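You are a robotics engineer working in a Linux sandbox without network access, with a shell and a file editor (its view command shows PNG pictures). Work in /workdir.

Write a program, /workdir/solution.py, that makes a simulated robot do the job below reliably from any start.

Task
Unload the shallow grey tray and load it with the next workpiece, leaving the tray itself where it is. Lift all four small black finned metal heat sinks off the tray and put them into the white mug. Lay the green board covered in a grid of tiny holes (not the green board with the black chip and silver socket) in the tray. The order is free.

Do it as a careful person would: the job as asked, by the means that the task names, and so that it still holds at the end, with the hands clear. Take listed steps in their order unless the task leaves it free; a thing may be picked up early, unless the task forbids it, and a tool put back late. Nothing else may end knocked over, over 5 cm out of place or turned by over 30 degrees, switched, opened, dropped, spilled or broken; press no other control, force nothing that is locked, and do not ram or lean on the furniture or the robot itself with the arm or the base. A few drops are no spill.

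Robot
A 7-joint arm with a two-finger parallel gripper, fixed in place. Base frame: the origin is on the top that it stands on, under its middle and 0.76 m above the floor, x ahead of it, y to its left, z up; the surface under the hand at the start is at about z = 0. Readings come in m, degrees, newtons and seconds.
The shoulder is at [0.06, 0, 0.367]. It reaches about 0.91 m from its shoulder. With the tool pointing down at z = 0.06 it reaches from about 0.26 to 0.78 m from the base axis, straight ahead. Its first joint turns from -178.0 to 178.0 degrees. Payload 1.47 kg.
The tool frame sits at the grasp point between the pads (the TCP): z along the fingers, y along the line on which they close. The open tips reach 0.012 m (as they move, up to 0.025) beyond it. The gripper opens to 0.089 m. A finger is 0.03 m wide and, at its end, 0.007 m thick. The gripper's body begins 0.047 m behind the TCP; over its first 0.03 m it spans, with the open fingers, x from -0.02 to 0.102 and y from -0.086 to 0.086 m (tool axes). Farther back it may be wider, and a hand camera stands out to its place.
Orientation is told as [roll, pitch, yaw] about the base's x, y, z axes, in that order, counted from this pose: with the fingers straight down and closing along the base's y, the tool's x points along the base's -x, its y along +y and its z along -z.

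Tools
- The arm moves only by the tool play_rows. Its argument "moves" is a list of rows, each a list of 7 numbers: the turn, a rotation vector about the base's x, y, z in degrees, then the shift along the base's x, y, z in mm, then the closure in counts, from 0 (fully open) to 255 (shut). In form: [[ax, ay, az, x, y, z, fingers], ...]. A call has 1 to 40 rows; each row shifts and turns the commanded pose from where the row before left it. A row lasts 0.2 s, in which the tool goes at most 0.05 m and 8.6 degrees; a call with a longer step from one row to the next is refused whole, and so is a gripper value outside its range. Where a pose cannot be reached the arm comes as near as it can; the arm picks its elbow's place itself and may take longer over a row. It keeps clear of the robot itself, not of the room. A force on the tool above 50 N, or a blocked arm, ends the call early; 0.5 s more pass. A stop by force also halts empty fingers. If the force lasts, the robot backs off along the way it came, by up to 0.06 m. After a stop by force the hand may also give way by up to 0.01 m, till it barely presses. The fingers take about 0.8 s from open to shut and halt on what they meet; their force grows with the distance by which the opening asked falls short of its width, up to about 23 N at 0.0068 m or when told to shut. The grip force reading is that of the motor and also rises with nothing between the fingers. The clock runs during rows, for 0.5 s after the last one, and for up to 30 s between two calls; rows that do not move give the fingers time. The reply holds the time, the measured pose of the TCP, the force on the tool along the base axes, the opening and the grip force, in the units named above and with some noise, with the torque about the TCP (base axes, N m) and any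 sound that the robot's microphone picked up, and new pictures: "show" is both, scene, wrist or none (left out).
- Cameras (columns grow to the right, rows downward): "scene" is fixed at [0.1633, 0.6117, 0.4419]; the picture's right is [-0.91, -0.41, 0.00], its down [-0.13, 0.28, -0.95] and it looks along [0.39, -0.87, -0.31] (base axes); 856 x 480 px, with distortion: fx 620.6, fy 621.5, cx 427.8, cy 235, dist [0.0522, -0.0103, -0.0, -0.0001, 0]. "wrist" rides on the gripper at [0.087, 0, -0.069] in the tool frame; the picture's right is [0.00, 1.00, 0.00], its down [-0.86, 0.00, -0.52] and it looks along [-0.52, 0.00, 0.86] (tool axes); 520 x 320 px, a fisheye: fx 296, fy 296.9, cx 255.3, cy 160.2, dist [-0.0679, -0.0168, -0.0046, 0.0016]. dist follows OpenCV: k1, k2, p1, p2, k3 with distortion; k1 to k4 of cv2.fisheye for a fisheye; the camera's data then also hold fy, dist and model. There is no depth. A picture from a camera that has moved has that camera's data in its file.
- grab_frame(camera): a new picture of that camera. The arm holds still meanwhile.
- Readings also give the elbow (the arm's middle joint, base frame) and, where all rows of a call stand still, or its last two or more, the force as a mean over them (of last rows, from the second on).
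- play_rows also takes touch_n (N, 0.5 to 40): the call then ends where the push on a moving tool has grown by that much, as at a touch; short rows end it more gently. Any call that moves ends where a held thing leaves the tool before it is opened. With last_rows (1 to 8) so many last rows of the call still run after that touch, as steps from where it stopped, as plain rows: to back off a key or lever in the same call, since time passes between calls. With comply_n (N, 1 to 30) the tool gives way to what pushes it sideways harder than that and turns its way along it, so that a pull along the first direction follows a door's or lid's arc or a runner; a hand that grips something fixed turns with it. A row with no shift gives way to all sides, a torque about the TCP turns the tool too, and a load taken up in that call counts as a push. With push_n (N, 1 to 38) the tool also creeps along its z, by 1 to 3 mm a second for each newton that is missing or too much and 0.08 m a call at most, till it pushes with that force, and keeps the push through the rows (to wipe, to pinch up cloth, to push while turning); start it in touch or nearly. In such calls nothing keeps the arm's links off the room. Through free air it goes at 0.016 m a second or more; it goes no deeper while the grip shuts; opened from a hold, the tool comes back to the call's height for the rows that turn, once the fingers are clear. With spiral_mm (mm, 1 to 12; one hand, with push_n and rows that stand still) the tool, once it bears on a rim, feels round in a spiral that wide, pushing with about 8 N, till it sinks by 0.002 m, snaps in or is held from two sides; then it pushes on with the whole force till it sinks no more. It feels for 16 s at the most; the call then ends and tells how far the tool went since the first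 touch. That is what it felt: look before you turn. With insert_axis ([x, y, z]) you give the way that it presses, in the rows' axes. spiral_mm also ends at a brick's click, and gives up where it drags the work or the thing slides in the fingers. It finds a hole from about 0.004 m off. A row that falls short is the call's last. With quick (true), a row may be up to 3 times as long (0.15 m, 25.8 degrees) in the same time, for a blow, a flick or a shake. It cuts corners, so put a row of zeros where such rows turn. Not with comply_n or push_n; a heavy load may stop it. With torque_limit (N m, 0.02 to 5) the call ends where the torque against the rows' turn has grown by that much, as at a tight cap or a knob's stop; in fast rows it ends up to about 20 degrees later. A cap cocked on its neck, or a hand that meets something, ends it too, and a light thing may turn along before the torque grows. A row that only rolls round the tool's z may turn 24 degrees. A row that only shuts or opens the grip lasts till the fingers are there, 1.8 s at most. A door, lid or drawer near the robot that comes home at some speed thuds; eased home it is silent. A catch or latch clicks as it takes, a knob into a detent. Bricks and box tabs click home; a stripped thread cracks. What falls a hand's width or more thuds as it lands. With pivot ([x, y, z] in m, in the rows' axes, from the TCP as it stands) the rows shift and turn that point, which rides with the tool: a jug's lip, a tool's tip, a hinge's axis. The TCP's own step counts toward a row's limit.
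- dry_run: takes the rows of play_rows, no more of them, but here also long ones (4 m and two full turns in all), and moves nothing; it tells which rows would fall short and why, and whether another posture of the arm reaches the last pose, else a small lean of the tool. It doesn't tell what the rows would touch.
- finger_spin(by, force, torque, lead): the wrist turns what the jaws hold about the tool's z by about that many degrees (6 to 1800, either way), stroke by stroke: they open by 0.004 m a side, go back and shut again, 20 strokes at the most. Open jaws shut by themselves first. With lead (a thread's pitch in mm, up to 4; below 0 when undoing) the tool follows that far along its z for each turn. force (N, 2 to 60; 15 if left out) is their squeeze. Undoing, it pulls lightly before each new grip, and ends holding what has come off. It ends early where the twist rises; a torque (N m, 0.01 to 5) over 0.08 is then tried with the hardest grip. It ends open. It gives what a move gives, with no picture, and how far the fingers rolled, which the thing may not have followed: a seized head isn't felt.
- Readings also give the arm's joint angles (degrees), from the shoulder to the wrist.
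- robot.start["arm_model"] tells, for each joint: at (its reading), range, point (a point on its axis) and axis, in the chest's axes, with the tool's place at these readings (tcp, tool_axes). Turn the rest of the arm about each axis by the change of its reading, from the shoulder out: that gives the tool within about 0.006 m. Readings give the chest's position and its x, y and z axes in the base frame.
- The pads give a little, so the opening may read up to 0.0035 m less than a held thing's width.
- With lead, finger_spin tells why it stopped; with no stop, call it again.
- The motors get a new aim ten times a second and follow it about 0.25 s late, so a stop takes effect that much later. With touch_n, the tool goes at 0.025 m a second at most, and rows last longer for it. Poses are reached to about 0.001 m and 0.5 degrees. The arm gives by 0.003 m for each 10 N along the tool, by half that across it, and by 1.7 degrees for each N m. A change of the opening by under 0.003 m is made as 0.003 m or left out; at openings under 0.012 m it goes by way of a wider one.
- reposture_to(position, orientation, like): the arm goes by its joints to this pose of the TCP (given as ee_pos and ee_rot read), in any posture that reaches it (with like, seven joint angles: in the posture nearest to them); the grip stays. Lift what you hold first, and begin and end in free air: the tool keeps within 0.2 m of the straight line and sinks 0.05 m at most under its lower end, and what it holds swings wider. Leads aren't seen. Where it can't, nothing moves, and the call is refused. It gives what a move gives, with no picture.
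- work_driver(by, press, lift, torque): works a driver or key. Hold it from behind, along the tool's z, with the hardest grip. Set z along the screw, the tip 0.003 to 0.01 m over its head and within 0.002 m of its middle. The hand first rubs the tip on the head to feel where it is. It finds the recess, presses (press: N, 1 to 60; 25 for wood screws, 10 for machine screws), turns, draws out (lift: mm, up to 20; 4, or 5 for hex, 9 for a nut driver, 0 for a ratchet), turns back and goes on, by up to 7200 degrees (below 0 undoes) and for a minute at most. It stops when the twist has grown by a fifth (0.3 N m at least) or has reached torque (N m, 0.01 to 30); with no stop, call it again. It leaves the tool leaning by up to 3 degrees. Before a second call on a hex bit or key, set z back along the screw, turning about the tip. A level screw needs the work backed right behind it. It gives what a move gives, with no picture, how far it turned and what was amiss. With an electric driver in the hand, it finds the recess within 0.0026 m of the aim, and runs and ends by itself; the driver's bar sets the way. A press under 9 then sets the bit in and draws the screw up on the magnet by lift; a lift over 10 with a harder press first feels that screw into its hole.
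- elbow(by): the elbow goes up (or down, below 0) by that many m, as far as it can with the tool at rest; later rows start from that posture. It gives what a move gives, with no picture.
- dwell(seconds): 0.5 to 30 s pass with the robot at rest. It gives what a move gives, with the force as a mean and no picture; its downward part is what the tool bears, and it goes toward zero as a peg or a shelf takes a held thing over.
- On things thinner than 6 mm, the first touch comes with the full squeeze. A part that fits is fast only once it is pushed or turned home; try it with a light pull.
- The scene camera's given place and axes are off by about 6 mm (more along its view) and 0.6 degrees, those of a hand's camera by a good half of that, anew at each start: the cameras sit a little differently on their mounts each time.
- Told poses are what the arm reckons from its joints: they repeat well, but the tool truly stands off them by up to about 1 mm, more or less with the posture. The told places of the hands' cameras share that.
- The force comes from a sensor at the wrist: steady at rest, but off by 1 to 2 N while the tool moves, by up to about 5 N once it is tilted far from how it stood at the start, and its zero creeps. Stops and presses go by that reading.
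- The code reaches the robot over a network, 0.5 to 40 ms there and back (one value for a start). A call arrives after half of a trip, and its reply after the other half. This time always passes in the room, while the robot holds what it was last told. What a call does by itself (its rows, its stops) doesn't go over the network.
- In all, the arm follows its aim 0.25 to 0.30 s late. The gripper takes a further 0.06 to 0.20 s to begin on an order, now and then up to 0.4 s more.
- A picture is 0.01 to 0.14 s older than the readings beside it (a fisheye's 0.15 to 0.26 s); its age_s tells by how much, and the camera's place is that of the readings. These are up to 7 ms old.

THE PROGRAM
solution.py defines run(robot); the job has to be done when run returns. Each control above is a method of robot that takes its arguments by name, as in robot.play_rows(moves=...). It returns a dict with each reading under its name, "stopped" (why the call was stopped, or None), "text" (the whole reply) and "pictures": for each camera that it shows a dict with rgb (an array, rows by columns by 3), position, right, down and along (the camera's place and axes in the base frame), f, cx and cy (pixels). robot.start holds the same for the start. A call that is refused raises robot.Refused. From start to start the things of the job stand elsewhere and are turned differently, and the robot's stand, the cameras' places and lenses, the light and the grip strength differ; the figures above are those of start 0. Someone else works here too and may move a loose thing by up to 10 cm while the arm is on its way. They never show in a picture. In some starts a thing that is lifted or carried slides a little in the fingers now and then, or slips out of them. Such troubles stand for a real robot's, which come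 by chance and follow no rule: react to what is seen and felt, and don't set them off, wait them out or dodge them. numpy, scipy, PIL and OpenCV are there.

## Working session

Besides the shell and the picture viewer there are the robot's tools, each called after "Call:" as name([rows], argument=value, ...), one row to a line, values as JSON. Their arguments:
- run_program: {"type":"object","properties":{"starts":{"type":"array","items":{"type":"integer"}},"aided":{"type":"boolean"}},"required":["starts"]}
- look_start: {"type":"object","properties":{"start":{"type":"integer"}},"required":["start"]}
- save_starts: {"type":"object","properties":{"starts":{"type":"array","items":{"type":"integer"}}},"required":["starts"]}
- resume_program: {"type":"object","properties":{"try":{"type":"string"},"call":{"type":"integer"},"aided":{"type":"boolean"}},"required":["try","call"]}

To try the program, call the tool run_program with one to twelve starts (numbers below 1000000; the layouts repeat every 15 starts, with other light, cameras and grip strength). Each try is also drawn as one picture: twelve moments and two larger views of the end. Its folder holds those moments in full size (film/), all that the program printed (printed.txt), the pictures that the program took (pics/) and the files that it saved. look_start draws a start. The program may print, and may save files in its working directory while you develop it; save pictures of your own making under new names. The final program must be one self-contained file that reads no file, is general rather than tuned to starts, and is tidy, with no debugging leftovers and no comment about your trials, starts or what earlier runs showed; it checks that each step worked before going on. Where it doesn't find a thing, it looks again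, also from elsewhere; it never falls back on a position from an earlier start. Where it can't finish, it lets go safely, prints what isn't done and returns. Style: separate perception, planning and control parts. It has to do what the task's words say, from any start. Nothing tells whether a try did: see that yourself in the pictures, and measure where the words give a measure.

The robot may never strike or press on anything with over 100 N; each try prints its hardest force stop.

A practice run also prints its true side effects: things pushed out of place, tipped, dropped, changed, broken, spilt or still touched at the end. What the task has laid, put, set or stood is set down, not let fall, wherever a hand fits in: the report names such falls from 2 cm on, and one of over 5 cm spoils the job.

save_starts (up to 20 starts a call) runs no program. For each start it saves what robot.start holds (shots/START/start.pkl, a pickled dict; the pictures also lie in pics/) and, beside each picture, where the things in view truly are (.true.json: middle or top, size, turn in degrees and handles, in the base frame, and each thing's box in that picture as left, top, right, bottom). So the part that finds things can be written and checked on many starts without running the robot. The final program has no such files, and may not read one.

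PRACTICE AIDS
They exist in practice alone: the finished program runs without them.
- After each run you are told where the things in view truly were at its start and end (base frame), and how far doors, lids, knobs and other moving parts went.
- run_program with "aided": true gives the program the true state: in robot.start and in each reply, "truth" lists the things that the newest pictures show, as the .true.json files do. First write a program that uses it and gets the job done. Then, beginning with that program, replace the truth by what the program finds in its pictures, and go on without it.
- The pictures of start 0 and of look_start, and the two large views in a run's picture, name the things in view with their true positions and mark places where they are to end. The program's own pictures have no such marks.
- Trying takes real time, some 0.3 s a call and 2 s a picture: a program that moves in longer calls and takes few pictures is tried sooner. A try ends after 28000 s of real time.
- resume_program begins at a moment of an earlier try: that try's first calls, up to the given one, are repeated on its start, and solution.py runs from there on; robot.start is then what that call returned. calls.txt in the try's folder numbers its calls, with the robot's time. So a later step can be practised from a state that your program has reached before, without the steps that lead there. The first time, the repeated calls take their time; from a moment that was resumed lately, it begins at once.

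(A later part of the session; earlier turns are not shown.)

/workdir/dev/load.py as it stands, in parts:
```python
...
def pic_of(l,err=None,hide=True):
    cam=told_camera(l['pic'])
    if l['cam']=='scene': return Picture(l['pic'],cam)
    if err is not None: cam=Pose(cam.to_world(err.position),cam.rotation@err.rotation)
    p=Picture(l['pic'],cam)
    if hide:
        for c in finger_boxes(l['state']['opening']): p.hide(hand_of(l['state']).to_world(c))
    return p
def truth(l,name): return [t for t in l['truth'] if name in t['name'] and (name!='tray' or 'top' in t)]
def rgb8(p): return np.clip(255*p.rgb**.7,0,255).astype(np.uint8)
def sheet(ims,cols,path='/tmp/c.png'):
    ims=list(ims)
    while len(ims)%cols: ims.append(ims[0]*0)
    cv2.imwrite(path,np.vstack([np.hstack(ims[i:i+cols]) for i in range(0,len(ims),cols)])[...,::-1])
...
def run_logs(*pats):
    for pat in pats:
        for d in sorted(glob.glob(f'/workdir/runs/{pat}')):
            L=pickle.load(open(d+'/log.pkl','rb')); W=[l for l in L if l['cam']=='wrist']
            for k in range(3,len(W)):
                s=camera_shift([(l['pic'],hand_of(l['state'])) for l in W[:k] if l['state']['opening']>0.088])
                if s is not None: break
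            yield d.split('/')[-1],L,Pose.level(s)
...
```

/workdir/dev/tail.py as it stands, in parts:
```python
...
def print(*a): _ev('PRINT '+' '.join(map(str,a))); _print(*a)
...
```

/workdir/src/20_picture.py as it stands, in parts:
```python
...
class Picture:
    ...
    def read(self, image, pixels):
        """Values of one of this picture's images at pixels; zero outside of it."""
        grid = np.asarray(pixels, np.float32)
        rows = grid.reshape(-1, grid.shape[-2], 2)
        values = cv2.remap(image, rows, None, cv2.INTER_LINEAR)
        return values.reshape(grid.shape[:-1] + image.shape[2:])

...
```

```bash
cd /workdir && cat > /tmp/a.py <<'E'
exec(open('/workdir/dev/load.py').read())
ims=[]
for d,k in (('012_start2',(0,1)),('012_start0',(-2,-1)),('012_start7',(2,3)),('012_start3',None)):
    nm,L,err=next(run_logs(d))
    I=[i for i,l in enumerate(L) if l['tag'] in('<listcomp>','next_sink')]
    idx=[I[j] for j in k] if k else (16,17)
    if d=='012_start0': idx=I[:2]
    for i in idx:
        l=L[i]; p=pic_of(l,err); print(d,i,[(t['centre'],t.get('tilt')) for t in truth(l,'heat sink')])
        ims.append(rgb8(p))
sheet(ims,2)
E
python /tmp/a.py
```

```text
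012_start2 19 [([0.588, -0.201, 0.008], 0), ([0.637, -0.26, 0.015], 0), ([0.61, -0.19, 0.017], 39), ([0.632, -0.243, 0.03], 18)]
012_start2 20 [([0.588, -0.201, 0.008], 0), ([0.637, -0.26, 0.015], 0), ([0.61, -0.19, 0.017], 39), ([0.632, -0.243, 0.03], 18)]
012_start0 22 [([0.542, -0.25, 0.031], 0), ([0.531, -0.259, 0.015], 0), ([0.466, -0.111, 0.008], 0), ([0.47, -0.125, 0.028], 17)]
012_start0 23 [([0.542, -0.25, 0.031], 0), ([0.531, -0.259, 0.015], 0), ([0.466, -0.111, 0.008], 0), ([0.47, -0.125, 0.028], 17)]
012_start7 20 [([0.522, 0.231, 0.012], 90), ([0.594, 0.226, 0.015], 0), ([0.536, 0.261, 0.015], 58), ([0.594, 0.224, 0.031], 0)]
012_start7 21 [([0.522, 0.231, 0.012], 90), ([0.594, 0.226, 0.015], 0), ([0.536, 0.261, 0.015], 58), ([0.594, 0.224, 0.031], 0)]
012_start3 16 [([0.386, 0.33, 0.016], 23), ([0.593, 0.228, 0.015], 0), ([0.359, 0.32, 0.012], 0), ([0.384, 0.295, 0.012], 0)]
012_start3 17 [([0.386, 0.33, 0.016], 23), ([0.593, 0.228, 0.015], 0), ([0.359, 0.32, 0.012], 0), ([0.384, 0.295, 0.012], 0)]
```

View /tmp/c.png

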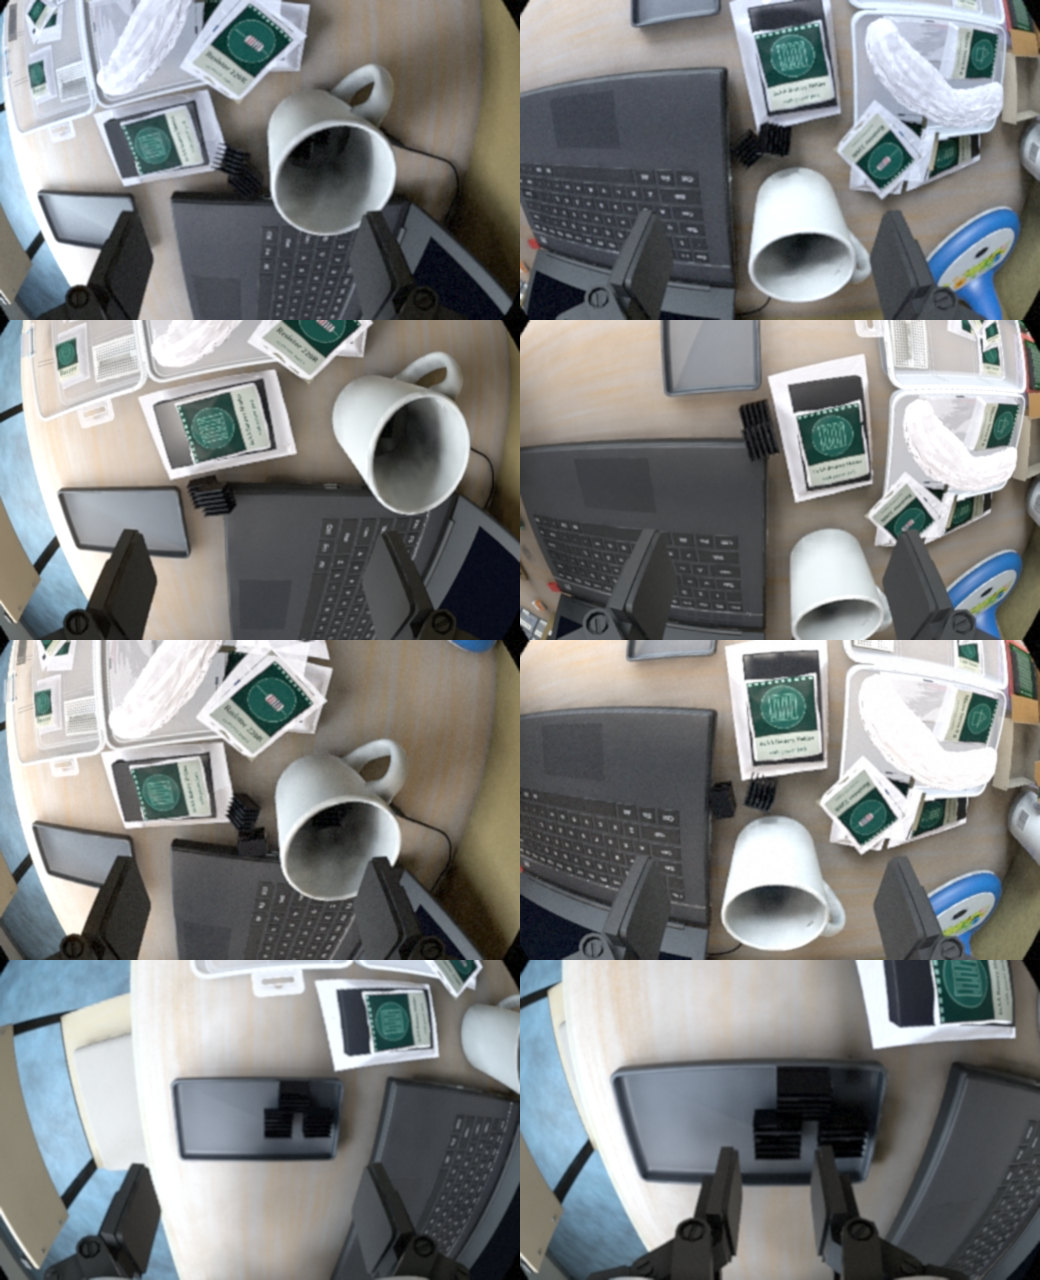

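```bash
cd /workdir && wc -l src/*.py && cat src/00_head.py src/10_geometry.py src/20_picture.py src/22_finders.py
```

```text
   16 src/00_head.py
  109 src/10_geometry.py
  191 src/20_picture.py
  224 src/22_finders.py
   88 src/24_board.py
   64 src/30_kin.py
  112 src/32_plan.py
  152 src/40_control.py
  316 src/50_job.py
 1272 total
"""Move the four heat sinks from the grey tray into the mug, then lay the perforated board in it.

Lengths are in metres and angles in degrees, in the robot's base frame unless said otherwise.
"""
from contextlib import suppress
from dataclasses import dataclass, replace
from itertools import product

import cv2
import numpy as np
from scipy.optimize import least_squares
from scipy.spatial.transform import Rotation

FULL_OPENING = 0.089


# ---------------------------------------------------------------------------
# Geometry
# ---------------------------------------------------------------------------

UP = np.array([0.0, 0.0, 1.0])
TOOL_DOWN = np.diag([-1.0, 1.0, -1.0])


def wrap(angle, period=360.0):
    return (angle + period / 2) % period - period / 2


def unit(v):
    return np.asarray(v, float) / np.linalg.norm(v)


def heading(angle):
    return np.array([np.cos(np.radians(angle)), np.sin(np.radians(angle)), 0.0])


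def bearing(v):
    return float(np.degrees(np.arctan2(v[1], v[0])))


def at_height(point, z):
    return np.array([point[0], point[1], z], float)


def flat_distance(a, b):
    return float(np.hypot(a[0] - b[0], a[1] - b[1]))


def turn(vector):
    """Rotation matrix of a rotation vector given in degrees."""
    return Rotation.from_rotvec(np.radians(vector)).as_matrix()


def turn_vector(matrix):
    return np.degrees(Rotation.from_matrix(matrix).as_rotvec())


def hand_rotation(camera_side, lean=(0.0, 0.0, 0.0)):
    """Fingers down with the camera at a bearing, then leant by a rotation vector."""
    return turn(lean) @ turn(UP * (camera_side + 180.0)) @ TOOL_DOWN


def lean_towards(angle, amount):
    """The lean that points the fingers towards a bearing."""
    return amount * heading(angle - 90.0)


def side_and_lean(rotation):
    """Inverse of hand_rotation."""
    axis = np.cross(-UP, rotation[:, 2])
    size = np.linalg.norm(axis)
    lean = axis / max(size, 1e-9) * np.degrees(np.arctan2(size, -rotation[2, 2]))
    return bearing(turn(-lean) @ rotation[:, 0]), lean


def box_corners(xs, ys, zs):
    return np.array([[x, y, z] for x in xs for y in ys for z in zs])


def circle(radius, z):
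    return np.array([radius * heading(angle) + z * UP for angle in range(0, 360, 6)])


def rounded_ring(length, width, radius, z):
    """Points round a level rectangle with rounded corners, anticlockwise."""
    return np.array([[sx * (length / 2 - radius), sy * (width / 2 - radius), z]
                     + radius * heading(90 * k + step)
                     for k, (sx, sy) in enumerate([(1, 1), (-1, 1), (-1, -1), (1, -1)])
                     for step in np.linspace(0, 90, 9)])


@dataclass(frozen=True)
class Pose:
    position: np.ndarray
    rotation: np.ndarray

    @staticmethod
    def level(position, yaw=0.0):
        return Pose(np.asarray(position, float), turn(UP * yaw))

    @property
    def yaw(self):
        return bearing(self.rotation[:, 0])

    def to_world(self, points):
        return self.position + np.asarray(points) @ self.rotation.T

    def to_local(self, points):
        return (np.asarray(points) - self.position) @ self.rotation

    def moved(self, change):
        """Shifted by three numbers (m) and turned about its origin by three more (degrees)."""
        return Pose(self.position + change[:3], turn(change[3:]) @ self.rotation)

    def turned_about(self, pivot, vector):
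        return Pose(pivot + turn(vector) @ (self.position - pivot), turn(vector) @ self.rotation)

    def shifted(self, offset):
        return Pose(self.position + offset, self.rotation)

    def backed(self, distance):
        """Drawn back along its own z."""
        return self.shifted(-distance * self.rotation[:, 2])


# ---------------------------------------------------------------------------
# Perception: pictures
# ---------------------------------------------------------------------------

def finger_reach(opening):
    """How far the fingertips stand out beyond the TCP."""
    return 0.025 - 0.013 * (opening / FULL_OPENING) ** 3


def finger_boxes(opening):
    """Corners of boxes round the fingers and their links, in the tool frame."""
    half, tip = opening / 2, finger_reach(opening)
    parts = [((-0.017, 0.017), (-0.002, 0.009), (-0.045, 0.002)),
             ((-0.015, 0.015), (0.000, 0.016), (-0.050, -0.008)),
             ((-0.018, 0.018), (0.000, 0.024), (-0.075, -0.038)),
             ((-0.012, 0.012), (0.010, 0.055), (-0.075, -0.050))]
    return [box_corners(xs, sign * (half + np.array(ys)), tip + np.array(zs))
            for xs, ys, zs in parts for sign in (1, -1)]


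def told_camera(data):
    axes = np.array([data[k] for k in ("right", "down", "along")], float).T
    return Pose(np.array(data["position"], float), Rotation.from_matrix(axes).as_matrix())


class Picture:
    """A picture with its camera, as images of grey, log brightness and greenness."""

    def __init__(self, data, camera):
        self.camera = camera
        self.focal = np.array([data["f"], data.get("fy", data["f"])])
        self.middle = np.array([data["cx"], data["cy"]])
        self.dist = np.array(data.get("dist", np.zeros(5)), float)
        self.fisheye = data.get("model") == "fisheye"
        rgb = cv2.GaussianBlur(np.asarray(data["rgb"], np.float32), (0, 0), 0.7)
        self.rgb = rgb / float(np.percentile(rgb.mean(axis=2), 98))
        self.grey = self.rgb.mean(axis=2)
        self.light = np.log(self.grey + 0.03)
        logs = np.log(self.rgb + 0.06)
        self.green = logs[..., 1] - (logs[..., 0] + logs[..., 2]) / 2
        self.usable = np.ones(self.grey.shape, np.float32)
        if self.fisheye:
            v, u = np.indices(self.grey.shape)
            self.usable[np.hypot(u - self.middle[0], v - self.middle[1]) > 0.92 * self.focal[0]] = 0

    def hide(self, corners):
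        """Leave out what a convex thing covers."""
        pixels = np.round(self.project(corners)).astype(np.int32)
        cv2.fillConvexPoly(self.usable, cv2.convexHull(pixels), 0.0)

    def project(self, points):
        local = self.camera.to_local(points)
        xy, depth, k = local[..., :2], local[..., 2], self.dist
        radius = np.maximum(np.hypot(xy[..., 0], xy[..., 1]), 1e-9)
        if self.fisheye:
            angle = np.minimum(np.arctan2(radius, depth), 1.25)
            a = angle ** 2
            bent = angle * (1 + a * (k[0] + a * (k[1] + a * (k[2] + a * k[3]))))
        else:
            slope = np.minimum(radius / np.maximum(depth, 1e-6), 1.5)
            a = slope ** 2
            bent = slope * (1 + a * (k[0] + a * (k[1] + a * k[4])))
        return xy * (bent / radius)[..., None] * self.focal + self.middle

    def read(self, image, pixels):
        """Values of one of this picture's images at pixels; zero outside of it."""
        grid = np.asarray(pixels, np.float32)
        rows = grid.reshape(-1, grid.shape[-2], 2)
        values = cv2.remap(image, rows, None, cv2.INTER_LINEAR)
        return values.reshape(grid.shape[:-1] + image.shape[2:])

    def typical(self, image, points, percentile=50):
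        """The level of one of this picture's images over the points that it shows."""
        pixels = self.project(points)
        values = self.read(image, pixels)[self.shows(pixels)]
        return float(np.percentile(values, percentile)) if len(values) else np.nan

    def shows(self, pixels):
        return self.read(self.usable, pixels) > 0.99

    def pixel_size(self, point):
        return float(np.linalg.norm(point - self.camera.position) / self.focal[0])


def plan_grid(half_width, step):
    """Points of a level square round the origin; columns run along x and rows along y."""
    offsets = np.arange(-round(half_width / step), round(half_width / step) + 1) * step
    x, y = np.meshgrid(offsets, offsets)
    return np.stack([x, y, np.zeros_like(x)], axis=-1)


# ---------------------------------------------------------------------------
# Perception: fitting shapes to the edges in pictures
# ---------------------------------------------------------------------------

def spread_along(lines, count):
    """Evenly spread points on a list of (from, to) lines, with the lines' directions."""
    lines = np.asarray(lines, float)
    spans = lines[:, 1] - lines[:, 0]
    lengths = np.linalg.norm(spans, axis=1)
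    ends = np.cumsum(lengths)
    marks = (np.arange(count) + 0.5) / count * ends[-1]
    index = np.searchsorted(ends, marks)
    directions = spans[index] / lengths[index, None]
    return lines[index, 1] - (ends[index] - marks)[:, None] * directions, directions


def closed(ring):
    return np.stack([ring, np.roll(ring, -1, axis=0)], axis=1)


def silhouette(corners, eye):
    """The corners of a convex thing that bound it, anticlockwise as the eye sees them."""
    rays = corners - eye
    along = unit(rays.mean(axis=0))
    right = unit(np.cross(along, [0.6, 0.64, 0.48]))
    flat = rays @ np.array([right, np.cross(right, along)]).T / (rays @ along)[:, None]
    return corners[cv2.convexHull(flat.astype(np.float32), returnPoints=False)[:, 0]]


def find_edges(picture, points, directions, reach):
    """Near each point of a line, the best edge within reach (pixels) that is brighter on
    the line's right: its pixel, its normal and its contrast."""
    pixels = picture.project(points)
    along = picture.project(points + 0.001 * directions) - pixels
    normals = along[:, ::-1] * [-1, 1] / np.maximum(np.linalg.norm(along, axis=1), 1e-9)[:, None]
    offsets = np.arange(-reach - 1.5, reach + 1.6, 0.5)
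    line = pixels[:, None] + offsets[:, None] * normals[:, None]
    grey, shown = picture.read(picture.grey, line), picture.shows(line)
    rise = (grey[:, 4:] - grey[:, :-4]) * (shown[:, 4:] & shown[:, :-4])
    level = (grey[:, 4:] + grey[:, :-4]) / 2 + 0.05
    liking = np.exp(-0.5 * (offsets[3:-3] / reach) ** 2)
    rows = np.arange(len(points))
    best = (rise[:, 1:-1] / np.sqrt(level[:, 1:-1]) * liking).argmax(axis=1) + 1
    before, peak, after = (rise[rows, best + k] for k in (-1, 0, 1))
    fraction = np.clip((after - before) / np.maximum(4 * peak - 2 * (before + after), 1e-6), -1, 1)
    found = pixels + (offsets[best + 2] + 0.5 * fraction)[:, None] * normals
    return found, normals, np.where(picture.shows(pixels), peak / level[rows, best], np.nan)


@dataclass(frozen=True)
class Fit:
    """A pose, how well the pictures agree with it (0 to 1) and the share that they show."""
    pose: Pose
    quality: float
    visible: float


def ranked(fits, least_quality, least_visible):
    """The poses of the good fits, best first, one for each place."""
    poses = []
    for fit in sorted(fits, key=lambda fit: -fit.quality):
        if (fit.quality >= least_quality and fit.visible >= least_visible
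                and all(flat_distance(fit.pose.position, p.position) > 0.015 for p in poses)):
            poses.append(fit.pose)
    return poses


def fit_edges(pictures, outline, first, spread, reaches):
    """Move a shape till its outline lies on edges. outline(eye) gives points and directions in
    the shape's frame; spread tells how unsure the first pose is (see Pose.moved)."""
    steps = np.diag(np.asarray(spread, float))[np.nonzero(spread)]
    change = np.zeros(len(steps))
    for reach in reaches:
        pose, marks = first.moved(change @ steps), []
        for picture in pictures:
            points, directions = outline(pose.to_local(picture.camera.position))
            marks.append((picture, points, *find_edges(
                picture, pose.to_world(points), directions @ pose.rotation.T, reach)))

        def gaps(x):
            moved = first.moved(x @ steps)
            return np.concatenate([np.sum((p.project(moved.to_world(points)) - found) * normals, 1)
                                   for p, points, found, normals, _ in marks])

        contrast = np.concatenate([mark[4] for mark in marks])
        trust = np.clip(np.nan_to_num(contrast) / 0.2, 0, 1)
        gap = gaps(change)
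        slopes = np.array([gaps(change + 0.01 * e) - gap for e in np.eye(len(steps))]).T / 0.01
        offset = gap - slopes @ change
        for scale in reach * np.array([1.0, 0.5, 0.25, 0.25, 0.25]):
            weighted = slopes.T * trust ** 2 / (1 + (gap / scale) ** 2)
            change = -np.linalg.solve(weighted @ slopes + np.eye(len(steps)), weighted @ offset)
            change = np.clip(change, -3, 3)
            gap = offset + slopes @ change
    visible = ~np.isnan(contrast)
    tolerance = 0.7 + 0.0005 / min(p.pixel_size(first.position) for p in pictures)
    agreeing = np.sum((np.abs(gap) < tolerance) & (trust > 0.4))
    return Fit(first.moved(change @ steps), agreeing / max(visible.sum(), 1), visible.mean())


# ---------------------------------------------------------------------------
# Perception: the hand camera's mount
# ---------------------------------------------------------------------------

def pad_outline():
    """The edges of the open fingers' pads that the hand camera sees against the room."""
    inner, outer, tip = FULL_OPENING / 2, FULL_OPENING / 2 + 0.0076, 0.0098
    lines = np.array([[[-0.0145, inner, tip - 0.028], [-0.0145, inner, tip - 0.005]],
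                      [[-0.0105, inner, tip], [0.0105, inner, tip]],
                      [[0.015, inner + 0.003, tip], [0.015, outer - 0.001, tip]],
                      [[0.015, outer, tip - 0.002], [0.015, outer, tip - 0.013]]])
    return spread_along(np.r_[lines[:, ::-1], lines * [1, -1, 1]], 120)


def camera_shift(frames):
    """How far the hand camera sits off its told place, in its own axes, judged by where the
    open fingers appear. frames are (picture data, hand pose) with different backgrounds."""
    cameras = [(told_camera(data), hand) for data, hand in frames]
    mount = Pose(np.mean([hand.to_local(c.position) for c, hand in cameras], axis=0),
                 Rotation.from_matrix([hand.rotation.T @ c.rotation for c, hand in cameras])
                 .mean().as_matrix())
    brightest = np.max([data["rgb"] for data, _ in frames], axis=0)
    picture = Picture({**frames[0][0], "rgb": brightest}, mount)
    fit = fit_edges([picture], lambda eye: pad_outline(), Pose.level([0, 0, 0]),
                    [0.01, 0.01, 0.01, 0, 0, 0], (32, 24, 16, 8, 4, 2))
    return -fit.pose.position @ mount.rotation if fit.quality > 0.55 else None


# ---------------------------------------------------------------------------
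# Perception: searching a picture as if seen from above
# ---------------------------------------------------------------------------

class PlanView:
    """A level square of the room as a picture shows it."""

    def __init__(self, picture, centre, half_width, step):
        self.picture, self.step = picture, step
        self.points = centre + plan_grid(half_width, step)
        self.pixels = picture.project(self.points)
        self.shown = picture.shows(self.pixels)

    def image(self, source):
        values = self.picture.read(source, self.pixels)
        return np.where(self.shown, values, np.median(source)).astype(np.float32)

    def stencil(self, half_width, yaw):
        """The x and y of a kernel's cells in the frame of a thing turned by yaw."""
        cells = plan_grid(half_width, self.step) @ turn(UP * yaw)
        return cells[..., 0], cells[..., 1]

    def best(self, scores, yaws, count, spacing):
        """Poses at the highest peaks of the score maps, one map for each yaw."""
        scores = np.asarray(scores, np.float32)
        top = np.where(self.shown, scores.max(axis=0), -np.inf).astype(np.float32)
        size = 2 * round(spacing / self.step) + 1
        peaks = np.argwhere((top >= cv2.dilate(top, np.ones((size, size)))) & (top > 0))
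        peaks = sorted(map(tuple, peaks), key=lambda cell: -top[cell])[:count]
        return [Pose.level(self.points[r, c], yaws[scores[:, r, c].argmax()]) for r, c in peaks]


def mean_under(image, mask):
    return cv2.filter2D(image, -1, (mask / mask.sum()).astype(np.float32))


def convex_outline(corners, count):
    return lambda eye: spread_along(closed(silhouette(corners, eye)), count)


def if_dark(fit, picture, inside, outside, margin):
    """The fit, marked down unless the points inside are darker than those outside and not green."""
    darker = picture.typical(picture.light, outside, 40) - picture.typical(picture.light, inside)
    greener = picture.typical(picture.green, inside) - np.median(picture.green)
    factor = np.clip(darker / margin, 0, 1) * np.clip((0.16 - greener) / 0.08, 0, 1)
    return replace(fit, quality=fit.quality * np.nan_to_num(factor))


# ---------------------------------------------------------------------------
# Perception: the tray (its origin is the middle of its underside, x is along its length)
# ---------------------------------------------------------------------------

TRAY_HALF = np.array([0.075, 0.040])
TRAY_INNER_HALF = np.array([0.068, 0.034])
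TRAY_RIM, TRAY_FLOOR = 0.012, 0.0035
TRAY_OUTLINE = convex_outline(np.r_[rounded_ring(0.146, 0.076, 0.007, TRAY_RIM),
                                    rounded_ring(0.148, 0.078, 0.007, 0.0)], 100)


def tray_guesses(picture, centre, radius):
    """Dark oblongs of the tray's size with something brighter on every side."""
    view = PlanView(picture, at_height(centre, TRAY_RIM / 2), radius, 0.004)
    light, yaws, scores = view.image(picture.light), np.arange(0, 180, 7.5), []
    for yaw in yaws:
        x, y = view.stencil(0.1, yaw)
        sides = [(sign * a - half, np.abs(b) < 0.8 * other) for sign in (1, -1)
                 for a, b, (half, other) in ((x, y, TRAY_HALF), (y, x, TRAY_HALF[::-1]))]
        scores.append(np.min([mean_under(light, beside & (np.abs(out - 0.014) < 0.007))
                              - mean_under(light, beside & (np.abs(out + 0.008) < 0.007))
                              for out, beside in sides], axis=0))
    return [Pose.level(at_height(p.position + shift * heading(p.yaw), 0.0), p.yaw + angle)
            for p in view.best(scores, yaws, 4, 0.04)
            for shift, angle in ((0, 0), (0, -25), (0, 25), (-0.014, 0), (0.014, 0))]


def tray_ring(margin, z):
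    """Points round the tray, a margin outside of its edge."""
    return spread_along(closed(rounded_ring(*2 * (TRAY_HALF + margin), 0.007, z)), 120)[0]


def find_trays(picture, centre, radius):
    spread = [0.015, 0.015, 0.0 if picture.fisheye else 0.004, 0, 0, 10]
    fits = [fit_edges([picture], TRAY_OUTLINE, guess, spread, (12, 8, 5, 3, 2))
            for guess in tray_guesses(picture, centre, radius)]
    inside, outside = tray_ring(-0.011, TRAY_RIM / 2), tray_ring(0.012, TRAY_RIM / 2)
    return ranked([if_dark(f, picture, f.pose.to_world(inside), f.pose.to_world(outside), 0.25)
                   for f in fits], 0.55, 0.6)


def within_tray(tray, points, margin):
    return bool(np.all(np.abs(tray.to_local(points)[..., :2]) < TRAY_INNER_HALF + margin))


# ---------------------------------------------------------------------------
# Perception: the mug (its origin is the middle of its foot)
# ---------------------------------------------------------------------------

MUG_RADIUS, MUG_BORE, MUG_HEIGHT = 0.039, 0.0355, 0.095


def mug_outline(eye):
    """The bright body's silhouette, and the rim's near side against the shaded inside."""
    body = silhouette(np.r_[circle(MUG_RADIUS, MUG_HEIGHT), circle(0.038, 0.005)], eye)
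    bore = closed(circle(MUG_BORE, MUG_HEIGHT))
    return spread_along(np.r_[closed(body[::-1]), bore[bore[:, 0, :2] @ unit(eye[:2]) > 0.012]], 140)


def mug_guesses(picture, centre, radius):
    """Places where an upright cylinder of the mug's size would be evenly white and brighter
    than what shows beside and above it."""
    view = PlanView(picture, at_height(centre, 0.0), radius, 0.005)
    away = (view.points - picture.camera.position) * [1, 1, 0]
    away /= np.maximum(np.linalg.norm(away, axis=-1, keepdims=True), 1e-6)
    across = np.cross(UP, away)

    def light(back, aside, heights=(0.02, 0.05, 0.08)):
        foot = view.points + back * away + aside * across
        return np.array([picture.read(picture.light, picture.project(foot + z * UP))
                         for z in heights])

    wall = np.concatenate([light(-0.037, 0.012 * k) for k in (-1, 0, 1)])
    steps = [np.mean(light(-0.022, 0.032 * s) - light(0.0, 0.048 * s), axis=0) for s in (1, -1)]
    steps.append(wall.mean(axis=0) - light(0.048, 0.0, (MUG_HEIGHT + 0.008,))[0])
    score = np.mean(np.minimum(steps, 0.8), axis=0) + np.min(steps, axis=0) / 2 - wall.std(axis=0)
    view.shown = picture.shows(picture.project(view.points - MUG_RADIUS * away + 0.07 * UP))
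    return view.best([score], [0.0], 10, 0.02)


def mug_fit(picture, guess):
    spread = [0.015, 0.015, 0.0 if picture.fisheye else 0.004, 0, 0, 0]
    return fit_edges([picture], mug_outline, guess, spread, (12, 6, 3, 2))


def find_mugs(picture, centre, radius):
    guesses = [Pose.level(at_height(centre, 0.0))] + mug_guesses(picture, centre, radius)
    return ranked([mug_fit(picture, guess) for guess in guesses], 0.55, 0.5)


# ---------------------------------------------------------------------------
# Perception: the heat sinks (the origin is in the middle; they may rest on any face)
# ---------------------------------------------------------------------------

SINK_HALF = np.array([0.0115, 0.0125, 0.008])
SINK_CORNERS = box_corners(*np.outer(SINK_HALF, [-1, 1]))
SINK_OUTLINE = convex_outline(0.96 * SINK_CORNERS, 48)
SINK_RESTS = [np.eye(3), turn([90, 0, 0]), turn([0, 90, 0])]


def sink_half_height(rotation):
    return float(np.abs(rotation[2]) @ SINK_HALF)


def sink_guesses(picture, centre, radius):
    """Small spots that are darker than what lies round them."""
    view = PlanView(picture, centre, radius, 0.002)
    light = view.image(picture.light)
    x, y = view.stencil(0.03, 0.0)
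    distance, angle = np.hypot(x, y), np.degrees(np.arctan2(y, x))
    around = [mean_under(light, (np.abs(distance - 0.022) < 0.005) & (np.abs(wrap(angle - a)) < 23))
              for a in range(0, 360, 45)]
    score = np.mean(np.sort(around, axis=0)[1:5], axis=0) - mean_under(light, distance < 0.011)
    return view.best([score - 0.15], [0.0], 8, 0.012)


def sink_fit(pictures, centre, height_spread):
    """The best fit near a place, over the faces that it may rest on and its turns."""
    spread = [0.004, 0.004, height_spread, 0, 0, 12]
    fits = [fit_edges(pictures, SINK_OUTLINE, Pose(centre, turn(UP * yaw) @ rest), spread, (6, 4, 3, 2))
            for rest in SINK_RESTS for yaw in range(0, 180, 30)]
    fit = max(fits, key=lambda f: f.quality * f.visible - 3 * sink_half_height(f.pose.rotation))
    middle = fit.pose.position
    return if_dark(fit, pictures[0], middle + circle(0.005, 0.0), middle + circle(0.025, 0.0), 0.5)


def find_sinks(picture, centre, radius, least_quality):
    fits = [sink_fit([picture], g.position, 0.0) for g in sink_guesses(picture, centre, radius)]
    return ranked(fits, least_quality, 0.9)


def sink_seen_again(picture, sink):
    """The heat sink's pose in a close picture, or None if it is not where it was."""
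    fit = fit_edges([picture], SINK_OUTLINE, sink, [0.002, 0.002, 0, 0, 0, 3], (10, 6, 4, 2))
    middle = fit.pose.position
    fit = if_dark(fit, picture, middle + circle(0.006, 0.0), middle + circle(0.025, 0.0), 0.3)
    return fit.pose if fit.quality > 0.35 else None


def sinks_on(tray, picture):
    """The heat sinks on the tray; they are blacker than its floor."""
    floor = picture.typical(picture.light, tray.to_world(tray_ring(-0.011, TRAY_RIM / 2)))
    centre = tray.position + (TRAY_FLOOR + SINK_HALF[2]) * UP
    return [sink for sink in find_sinks(picture, centre, 0.1, 0.5)
            if within_tray(tray, sink.position, 0.006)
            and picture.typical(picture.light, sink.position + circle(0.005, 0.0)) < floor - 0.45]
```

```bash
cd /workdir && cat src/24_board.py src/30_kin.py src/32_plan.py src/40_control.py
```

```text
# ---------------------------------------------------------------------------
# Perception: the perforated board (origin in the middle of its top face, pin headers along y)
# ---------------------------------------------------------------------------

BOARD_HALF = np.array([0.0265, 0.0315])
BOARD_CORNERS = box_corners(*np.outer(BOARD_HALF, [-1, 1]), [0.0])
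BOARD_TOP = 0.0048
HEADER_X, HEADER_HEIGHT = 0.025, 0.0085


def board_look(x, y, eye):
    """Brightness and greenness of the board, and where each of the two is known. The grid of
    tinned holes is too fine to resolve and shows as an even, paler field."""
    header = np.zeros(x.shape, bool)
    for foot in (-HEADER_X, HEADER_X):
        top = foot + (foot - eye[0]) * HEADER_HEIGHT / (eye[2] - HEADER_HEIGHT)
        header |= (x > min(foot, top) - 0.0015) & (x < max(foot, top) + 0.0015)
    x, y = np.abs(x), np.abs(y)
    parts = [header & (y < 0.026), (x < 0.0205) & (y < 0.0225),
             (x < 0.019) & (np.abs(y - 0.0265) < 0.0012), (x < BOARD_HALF[0]) & (y < BOARD_HALF[1])]
    light = np.select(parts, [-0.5, 0.0, -0.3, -0.8], -0.3)
    green = np.select(parts, [0.0, 0.17, 0.27, 0.42], 0.0)
    return [(light, (x < BOARD_HALF[0] - 0.002) & (y < BOARD_HALF[1] - 0.001)),
            (green, (x < BOARD_HALF[0] + 0.003) & (y < BOARD_HALF[1] + 0.003))]


def board_guesses(picture, centre, radius):
    view = PlanView(picture, centre, radius, 0.002)
    images = [cv2.GaussianBlur(view.image(i), (0, 0), 0.7) for i in (picture.light, picture.green)]
    yaws, scores = np.arange(0, 180, 10), []
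    for yaw in yaws:
        likeness = 0.0
        for image, (look, known) in zip(images, board_look(*view.stencil(0.046, yaw), UP)):
            look = cv2.GaussianBlur(look, (0, 0), 0.9)
            kernel = known * (look - look[known].mean()) / look[known].std() / known.sum()
            variance = mean_under(image ** 2, known) - mean_under(image, known) ** 2
            likeness += cv2.filter2D(image, -1, kernel) / np.sqrt(np.abs(variance) + 1e-3)
        scores.append(likeness)
    return [Pose.level(p.position, p.yaw + offset)
            for p in view.best(scores, yaws, 5, 0.02) for offset in (0, 90)]


def board_fit(pictures, guess, spread):
    """Move the board till the pictures match its look best."""
    cells = plan_grid(0.038, 0.001)
    x, y = cells[..., 0], cells[..., 1]
    steps = np.diag(np.asarray(spread, float))[np.nonzero(spread)]
    pose, visible = guess, 0.0
    for blur in (2.5, 1.3):
        layers, shares = [], []
        for picture in pictures:
            shown = picture.shows(picture.project(pose.to_world(cells)))
            shown = cv2.erode(shown.astype(np.uint8), np.ones((5, 5))) > 0
            shares.append(shown.mean())
            looks = board_look(x, y, pose.to_local(picture.camera.position))
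            for image, (look, known) in zip((picture.light, picture.green), looks):
                used = known & shown
                if used.sum() < 500:
                    return Fit(guess, 0.0, 0.0)
                shading = np.linalg.qr(np.c_[np.ones(used.sum()), x[used], y[used]])[0]

                def pattern(values, used=used, shading=shading):
                    values = cv2.GaussianBlur(values, (0, 0), blur)[used]
                    values = values - shading @ (shading.T @ values)
                    return values / (np.linalg.norm(values) + 1e-6)

                layers.append((picture, image, pattern, pattern(look)))

        def misfit(change):
            points = guess.moved(change @ steps).to_world(cells)
            return np.concatenate([pattern(p.read(image, p.project(points))) - wanted
                                   for p, image, pattern, wanted in layers] + [0.03 * change])

        def slopes(change):
            return np.array([misfit(change + e) - misfit(change - e)
                             for e in 0.03 * np.eye(len(steps))]).T / 0.06

        change = least_squares(misfit, np.zeros(len(steps)) if pose is guess else change, slopes,
                               max_nfev=10, ftol=1e-3).x
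        pose, visible = guess.moved(change @ steps), min(shares)
    return Fit(pose, 1 - np.sum(misfit(change)[:-len(steps)] ** 2) / (2 * len(layers)), visible)


def find_boards(picture, centre, radius):
    return ranked([board_fit([picture], guess, [0.006, 0.006, 0.005, 0, 0, 10])
                   for guess in board_guesses(picture, centre, radius)], 0.7, 0.7)


# ---------------------------------------------------------------------------
# Planning: the arm's reach and posture
# ---------------------------------------------------------------------------

class Kinematics:
    """The arm's joints, from the model that the robot tells."""

    def __init__(self, start):
        model = start["arm_model"]
        origin, axes = np.array(start["chest position"]), np.array(start["chest axes"])
        self.zero = np.array(model["at"])
        self.limits = np.array(model["range"], float)
        self.points = origin + np.array(model["point"]) @ axes
        self.axes = np.array([unit(a) for a in np.array(model["axis"]) @ axes])
        self.tcp = origin + np.array(model["tcp"]) @ axes
        self.tool = Rotation.from_matrix((np.array(model["tool_axes"]) @ axes).T).as_matrix()
        self.shoulder, elbow, wrist = self.points[[1, 3, 4]]
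        self.span = np.linalg.norm(elbow - self.shoulder) + np.linalg.norm(wrist - elbow)
        self.hand_length = self.axes[6] @ (self.tcp - wrist)
        self.hand_offset = np.linalg.norm(np.cross(self.axes[6], self.tcp - wrist))

    def forward(self, joints):
        """The hand's pose and the elbow's place."""
        steps = turn(self.axes * (np.asarray(joints) - self.zero)[:, None])
        rotation, shift, points = np.eye(3), np.zeros(3), []
        for point, step in zip(self.points, steps):
            points.append(rotation @ point + shift)
            shift = shift + rotation @ (point - step @ point)
            rotation = rotation @ step
        return Pose(rotation @ self.tcp + shift, rotation @ self.tool), points[3]

    def posture(self, pose, aside, distance):
        """Joints for a pose with the elbow a distance aside from the shoulder."""
        outward = bearing(pose.position - self.shoulder)
        sign = np.sign(aside @ heading(outward + 90))
        roll = wrap(outward - side_and_lean(pose.rotation)[0] - 35 * sign)
        first = np.array([outward + 50 * sign, 35, -55 * sign, 120, 40 * sign, 50, roll])

        def misfit(joints):
            hand, elbow = self.forward(joints)
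            return np.r_[hand.position - pose.position,
                         0.004 * turn_vector(hand.rotation @ pose.rotation.T),
                         0.1 * ((elbow - self.shoulder) @ aside - distance)]

        low, high = self.limits.T
        return least_squares(misfit, np.clip(first, low + 1, high - 1), bounds=(low, high)).x

    def slack(self, pose):
        """By how much the arm could stretch farther at a pose, in metres."""
        along = pose.rotation[:, 2]
        to_hand = pose.position - self.hand_length * along - self.shoulder
        across = np.linalg.norm(np.cross(to_hand, along)) - self.hand_offset
        return self.span - np.hypot(to_hand @ along, across)

    def within_reach(self, pose, pivot, outward=None, margin=0.01):
        """The pose, leant outward about a pivot as little as reaching it takes; else None."""
        outward = bearing(pivot - self.shoulder) if outward is None else outward
        for amount in range(0, 46):
            leant = pose.turned_about(pivot, lean_towards(outward, amount))
            if self.slack(leant) > margin:
                return leant
        return None


# ---------------------------------------------------------------------------
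# Planning: views and grasps
# ---------------------------------------------------------------------------

class Bench:
    """The directions at the workplace: ahead from the shoulder to the tray, and front, across
    that towards the open room, where the scene camera stands."""

    def __init__(self, shoulder, tray, scene_camera):
        self.ahead = bearing(tray - shoulder)
        self.handed = np.sign((scene_camera - shoulder) @ heading(self.ahead + 90))
        self.front = self.ahead + 90 * self.handed

    def awkwardness(self, camera_side):
        """Least with the hand camera towards the front, where it has room; the wrist's
        range ends a little beyond that."""
        angle = self.handed * wrap(camera_side - self.ahead)
        return abs(angle - 65) / 90 + 10 * (angle > 118 or angle < -135)


def view_pose(mount, target, camera_side, distance, slant):
    """The hand's pose that aims its camera at a target, slant degrees off the vertical."""
    built_in = np.degrees(np.arccos(mount.rotation[2, 2]))
    rotation = hand_rotation(camera_side, lean_towards(camera_side, built_in - slant))
    return Pose(target - rotation @ (mount.position + distance * mount.rotation[:, 2]), rotation)


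def clearance(hand, opening, obstacles):
    """The least gap between points and the hand, as it comes down to a pose."""
    local = hand.to_local(obstacles)
    x, y, z = local[:, 0], np.abs(local[:, 1]), local[:, 2]
    half, tip = opening / 2, finger_reach(opening)
    parts = [(-0.015, 0.015, half, half + 0.007, tip),
             (-0.015, 0.015, half, half + 0.0135, tip - 0.010),
             (-0.018, 0.018, 0.0, half + 0.035, tip - 0.046),
             (-0.040, 0.102, 0.0, half + 0.050, -0.047)]
    return min(np.max([x0 - x, x - x1, y0 - y, y - y1, z - z1], axis=0).min()
               for x0, x1, y0, y1, z1 in parts)


def obstacle_points(tray, mug, sinks):
    rings = [tray.to_world(tray_ring(-margin, TRAY_RIM)) for margin in (0.0, 0.004)]
    rings += [mug.to_world(circle(MUG_RADIUS, z)) for z in np.linspace(0.015, MUG_HEIGHT, 5)]
    block = box_corners(*np.outer(SINK_HALF, np.linspace(-1, 1, 5)))
    return np.concatenate(rings + [sink.to_world(block) for sink in sinks])


@dataclass(frozen=True)
class Grasp:
    pose: Pose
    opening: float
    cost: float


def sink_grasps(sink, obstacles, bench, kinematics):
    """Grasps across the heat sink's upper part, best first, one for each side of the camera."""
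    top = sink.position + sink_half_height(sink.rotation) * UP
    grasps = []
    for axis in np.argsort(np.abs(sink.rotation[2]))[:2]:
        for side in bearing(sink.rotation[:, axis]) + np.array([90, 270]):
            options = []
            for gap, depth, lean in product((0.007, 0.004), (0.012, 0.007), (0, -20, 20)):
                opening = 2 * (SINK_HALF[axis] + gap)
                pose = Pose(top + (finger_reach(opening) - depth) * UP, hand_rotation(side))
                pivot = top - depth / 2 * UP
                pose = kinematics.within_reach(pose.turned_about(pivot, lean_towards(side, lean)), pivot)
                if pose is not None:
                    crowding = max(0.0, 0.003 - clearance(pose, opening, obstacles)) / 0.001
                    cost = crowding + bench.awkwardness(side) + abs(lean) / 20 - 60 * (gap + depth)
                    options.append(Grasp(pose, opening, cost))
            grasps += sorted(options, key=lambda grasp: grasp.cost)[:1]
    return sorted(grasps, key=lambda grasp: grasp.cost)


def board_grasps(board, obstacles, bench, kinematics):
    """Pinches on the board's pin headers, best first. They are a little askew, so that the
    closing pads swing the board towards the front, out from under what lies behind it."""
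    opening, grasps = 0.014, []
    for header, end in product((-1, 1), (-1, 1)):
        top = board.to_world([header * HEADER_X, 0.0, HEADER_HEIGHT])
        down = -board.rotation[:, 2]
        twist = 5 * np.sign(np.cross(top - board.position, heading(bench.front))[2])
        along = turn(twist * down) @ (end * board.rotation[:, 1])
        upright = Pose(top, np.array([along, np.cross(down, along), down]).T)
        upright = upright.backed(finger_reach(opening) - 0.0075)
        outward = bearing(top - kinematics.shoulder)
        askew = wrap(board.yaw - outward, 180)
        pose = kinematics.within_reach(upright, top, outward + askew * (abs(askew) < 30), 0.008)
        if pose is not None:
            crowding = max(0.0, 0.002 - clearance(pose, opening, obstacles)) / 0.001
            cost = crowding + bench.awkwardness(bearing(along)) - 10 * kinematics.slack(upright)
            grasps.append(Grasp(pose, opening, cost))
    return sorted(grasps, key=lambda grasp: grasp.cost)


def pinched_board(board, hand):
    """The board's pose in the tool frame, once the pads have pulled its header square."""
    across = np.array([0.0, np.sign(hand.to_local(board.position)[1]), 0.0])
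    along = unit(board.rotation[:, 1] @ hand.rotation * [1, 0, 1])
    up = np.cross(across, along)
    along, up = np.sign(-up[2]) * np.array([along, up])
    header_top = (finger_reach(0.0) - 0.0075) * UP
    return Pose(header_top + HEADER_X * across - HEADER_HEIGHT * up, np.array([across, along, up]).T)


def laying_pose(tray, held, bench):
    """The hand's pose that lays a board, held as given, flat in the middle of the tray."""
    rotations = [turn(UP * (tray.yaw + angle)) @ held.rotation.T for angle in (90, 270)]
    rotation = min(rotations, key=lambda r: bench.awkwardness(side_and_lean(r)[0]))
    return Pose(tray.position + (TRAY_FLOOR + BOARD_TOP) * UP - rotation @ held.position, rotation)


# ---------------------------------------------------------------------------
# Control
# ---------------------------------------------------------------------------

class Setback(Exception):
    """A step did not work; it may be tried again."""


class Slipped(Setback):
    """What the hand held has left it."""


def hand_pose(readings):
    rotation = Rotation.from_euler("xyz", readings["ee_rot"], degrees=True).as_matrix()
    return Pose(np.array(readings["ee_pos"], float), rotation @ TOOL_DOWN)


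class Arm:
    """Moves of the hand and its fingers, each checked against the readings."""

    def __init__(self, robot):
        self.robot, self.readings = robot, robot.start
        self.kinematics = Kinematics(robot.start)
        self.closure = 0
        self.held_width = None

    @property
    def pose(self):
        return hand_pose(self.readings)

    @property
    def opening(self):
        return self.readings["opening"]

    def rows_to(self, goal, step):
        """A straight way to a pose; the hand rolls the way that keeps its wrist in range."""
        here = self.pose
        (side, lean), (goal_side, goal_lean) = map(side_and_lean, (here.rotation, goal.rotation))
        roll = wrap(goal_side - side)
        sweep = wrap(bearing(goal.position) - bearing(here.position))
        wrist = self.readings["joint angles"][6] + sweep - roll
        if abs(wrist) > 185:
            roll += 360 * np.sign(wrist)
        shift = goal.position - here.position
        count = int(max(np.linalg.norm(shift) / step,
                        (abs(roll) + np.linalg.norm(goal_lean - lean)) / 8)) + 1
        rotations = [hand_rotation(side + roll * t, lean + (goal_lean - lean) * t)
                     for t in np.linspace(0, 1, count + 1)]
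        return [[*turn_vector(b @ a.T).tolist(), *(1000 * shift / count).tolist(), self.closure]
                for a, b in zip(rotations, rotations[1:])]

    def play(self, rows, **options):
        """Run rows; tells whether they were stopped."""
        for first in range(0, len(rows), 40):
            self.readings = self.robot.play_rows(moves=rows[first:first + 40], **options)
            self.check_hold()
            if self.readings["stopped"]:
                return True
        return False

    def check_hold(self):
        if self.held_width is None:
            return
        gone = "left the tool" in (self.readings["stopped"] or "")
        if gone or self.opening < 0.5 * self.held_width:
            self.held_width = None
            raise Slipped("it slipped out of the fingers")

    def move(self, goal, step=0.04):
        """Go to a pose through free air."""
        for tolerance in (0.003, 0.008):
            if self.play(self.rows_to(goal, step)):
                raise Setback(f"the arm was stopped: {self.readings['stopped']}")
            if np.linalg.norm(goal.position - self.pose.position) < tolerance:
                return
        raise Setback("the arm can't reach the place")

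    def travel(self, goal, height, step=0.04):
        """Go to a pose, keeping above a height on the way."""
        here = self.pose
        if flat_distance(here.position, goal.position) > 0.03:
            for pose in (here, goal):
                if pose.position[2] < height - 0.01:
                    self.move(Pose(at_height(pose.position, height), pose.rotation), step)
        self.move(goal, step)

    def feel(self, goal, force, step=0.004):
        """Go slowly towards a pose till something is touched; tells how much of the way is left."""
        self.play(self.rows_to(goal, step), touch_n=force)
        return float(np.linalg.norm(goal.position - self.pose.position))

    def set_opening(self, width):
        self.held_width = None
        closure = int(np.clip(round(255 * (1 - width / 0.0895)), 0, 255)) if width < FULL_OPENING else 0
        if closure != self.closure:
            self.closure = closure
            self.play([[0, 0, 0, 0, 0, 0, closure]])

    def grip(self, least, most):
        """Shut the fingers; tells whether they hold something of such a width."""
        self.set_opening(0.0)
        if least < self.opening < most:
            self.held_width = self.opening
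        return self.held_width is not None

    def rest(self):
        self.readings = self.robot.dwell(seconds=0.5)
        self.check_hold()

    def swing_elbow(self, aside):
        """Keep the elbow out to one side, where it is clear of things above the bench."""
        shoulder = self.kinematics.shoulder
        wanted = 0.125 + min(0.0, (self.pose.position - shoulder) @ aside / 2)
        swung = (np.array(self.readings["elbow"]) - shoulder) @ aside > wanted - 0.045
        if not swung and self.kinematics.slack(self.pose) > 0.1:
            joints = self.kinematics.posture(self.pose, aside, wanted)
            self.readings = self.robot.reposture_to(
                position=self.readings["ee_pos"], orientation=self.readings["ee_rot"],
                like=joints.tolist())


class Cameras:
    """Takes pictures, with the hand camera's place corrected once it has been measured."""

    def __init__(self, arm):
        self.arm = arm
        hand, camera = arm.pose, told_camera(arm.robot.start["pictures"]["wrist"])
        self.mount = Pose(hand.to_local(camera.position), hand.rotation.T @ camera.rotation)
        self.shift, self.frames = None, []

    def grab(self, name):
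        return self.arm.robot.grab_frame(camera=name)["pictures"][name]

    def scene(self):
        data = self.grab("scene")
        return Picture(data, told_camera(data))

    def hand(self, held_corners=None):
        self.arm.rest()
        data, hand = self.grab("wrist"), self.arm.pose
        if self.shift is None and self.arm.opening > FULL_OPENING - 0.001:
            self.frames.append((data, hand))
            self.shift = camera_shift(self.frames) if len(self.frames) >= 3 else None
        camera = told_camera(data)
        if self.shift is not None:
            camera = camera.shifted(camera.rotation @ self.shift)
        picture = Picture(data, camera)
        for corners in finger_boxes(self.arm.opening) + ([] if held_corners is None else [held_corners]):
            picture.hide(hand.to_world(corners))
        return picture
```

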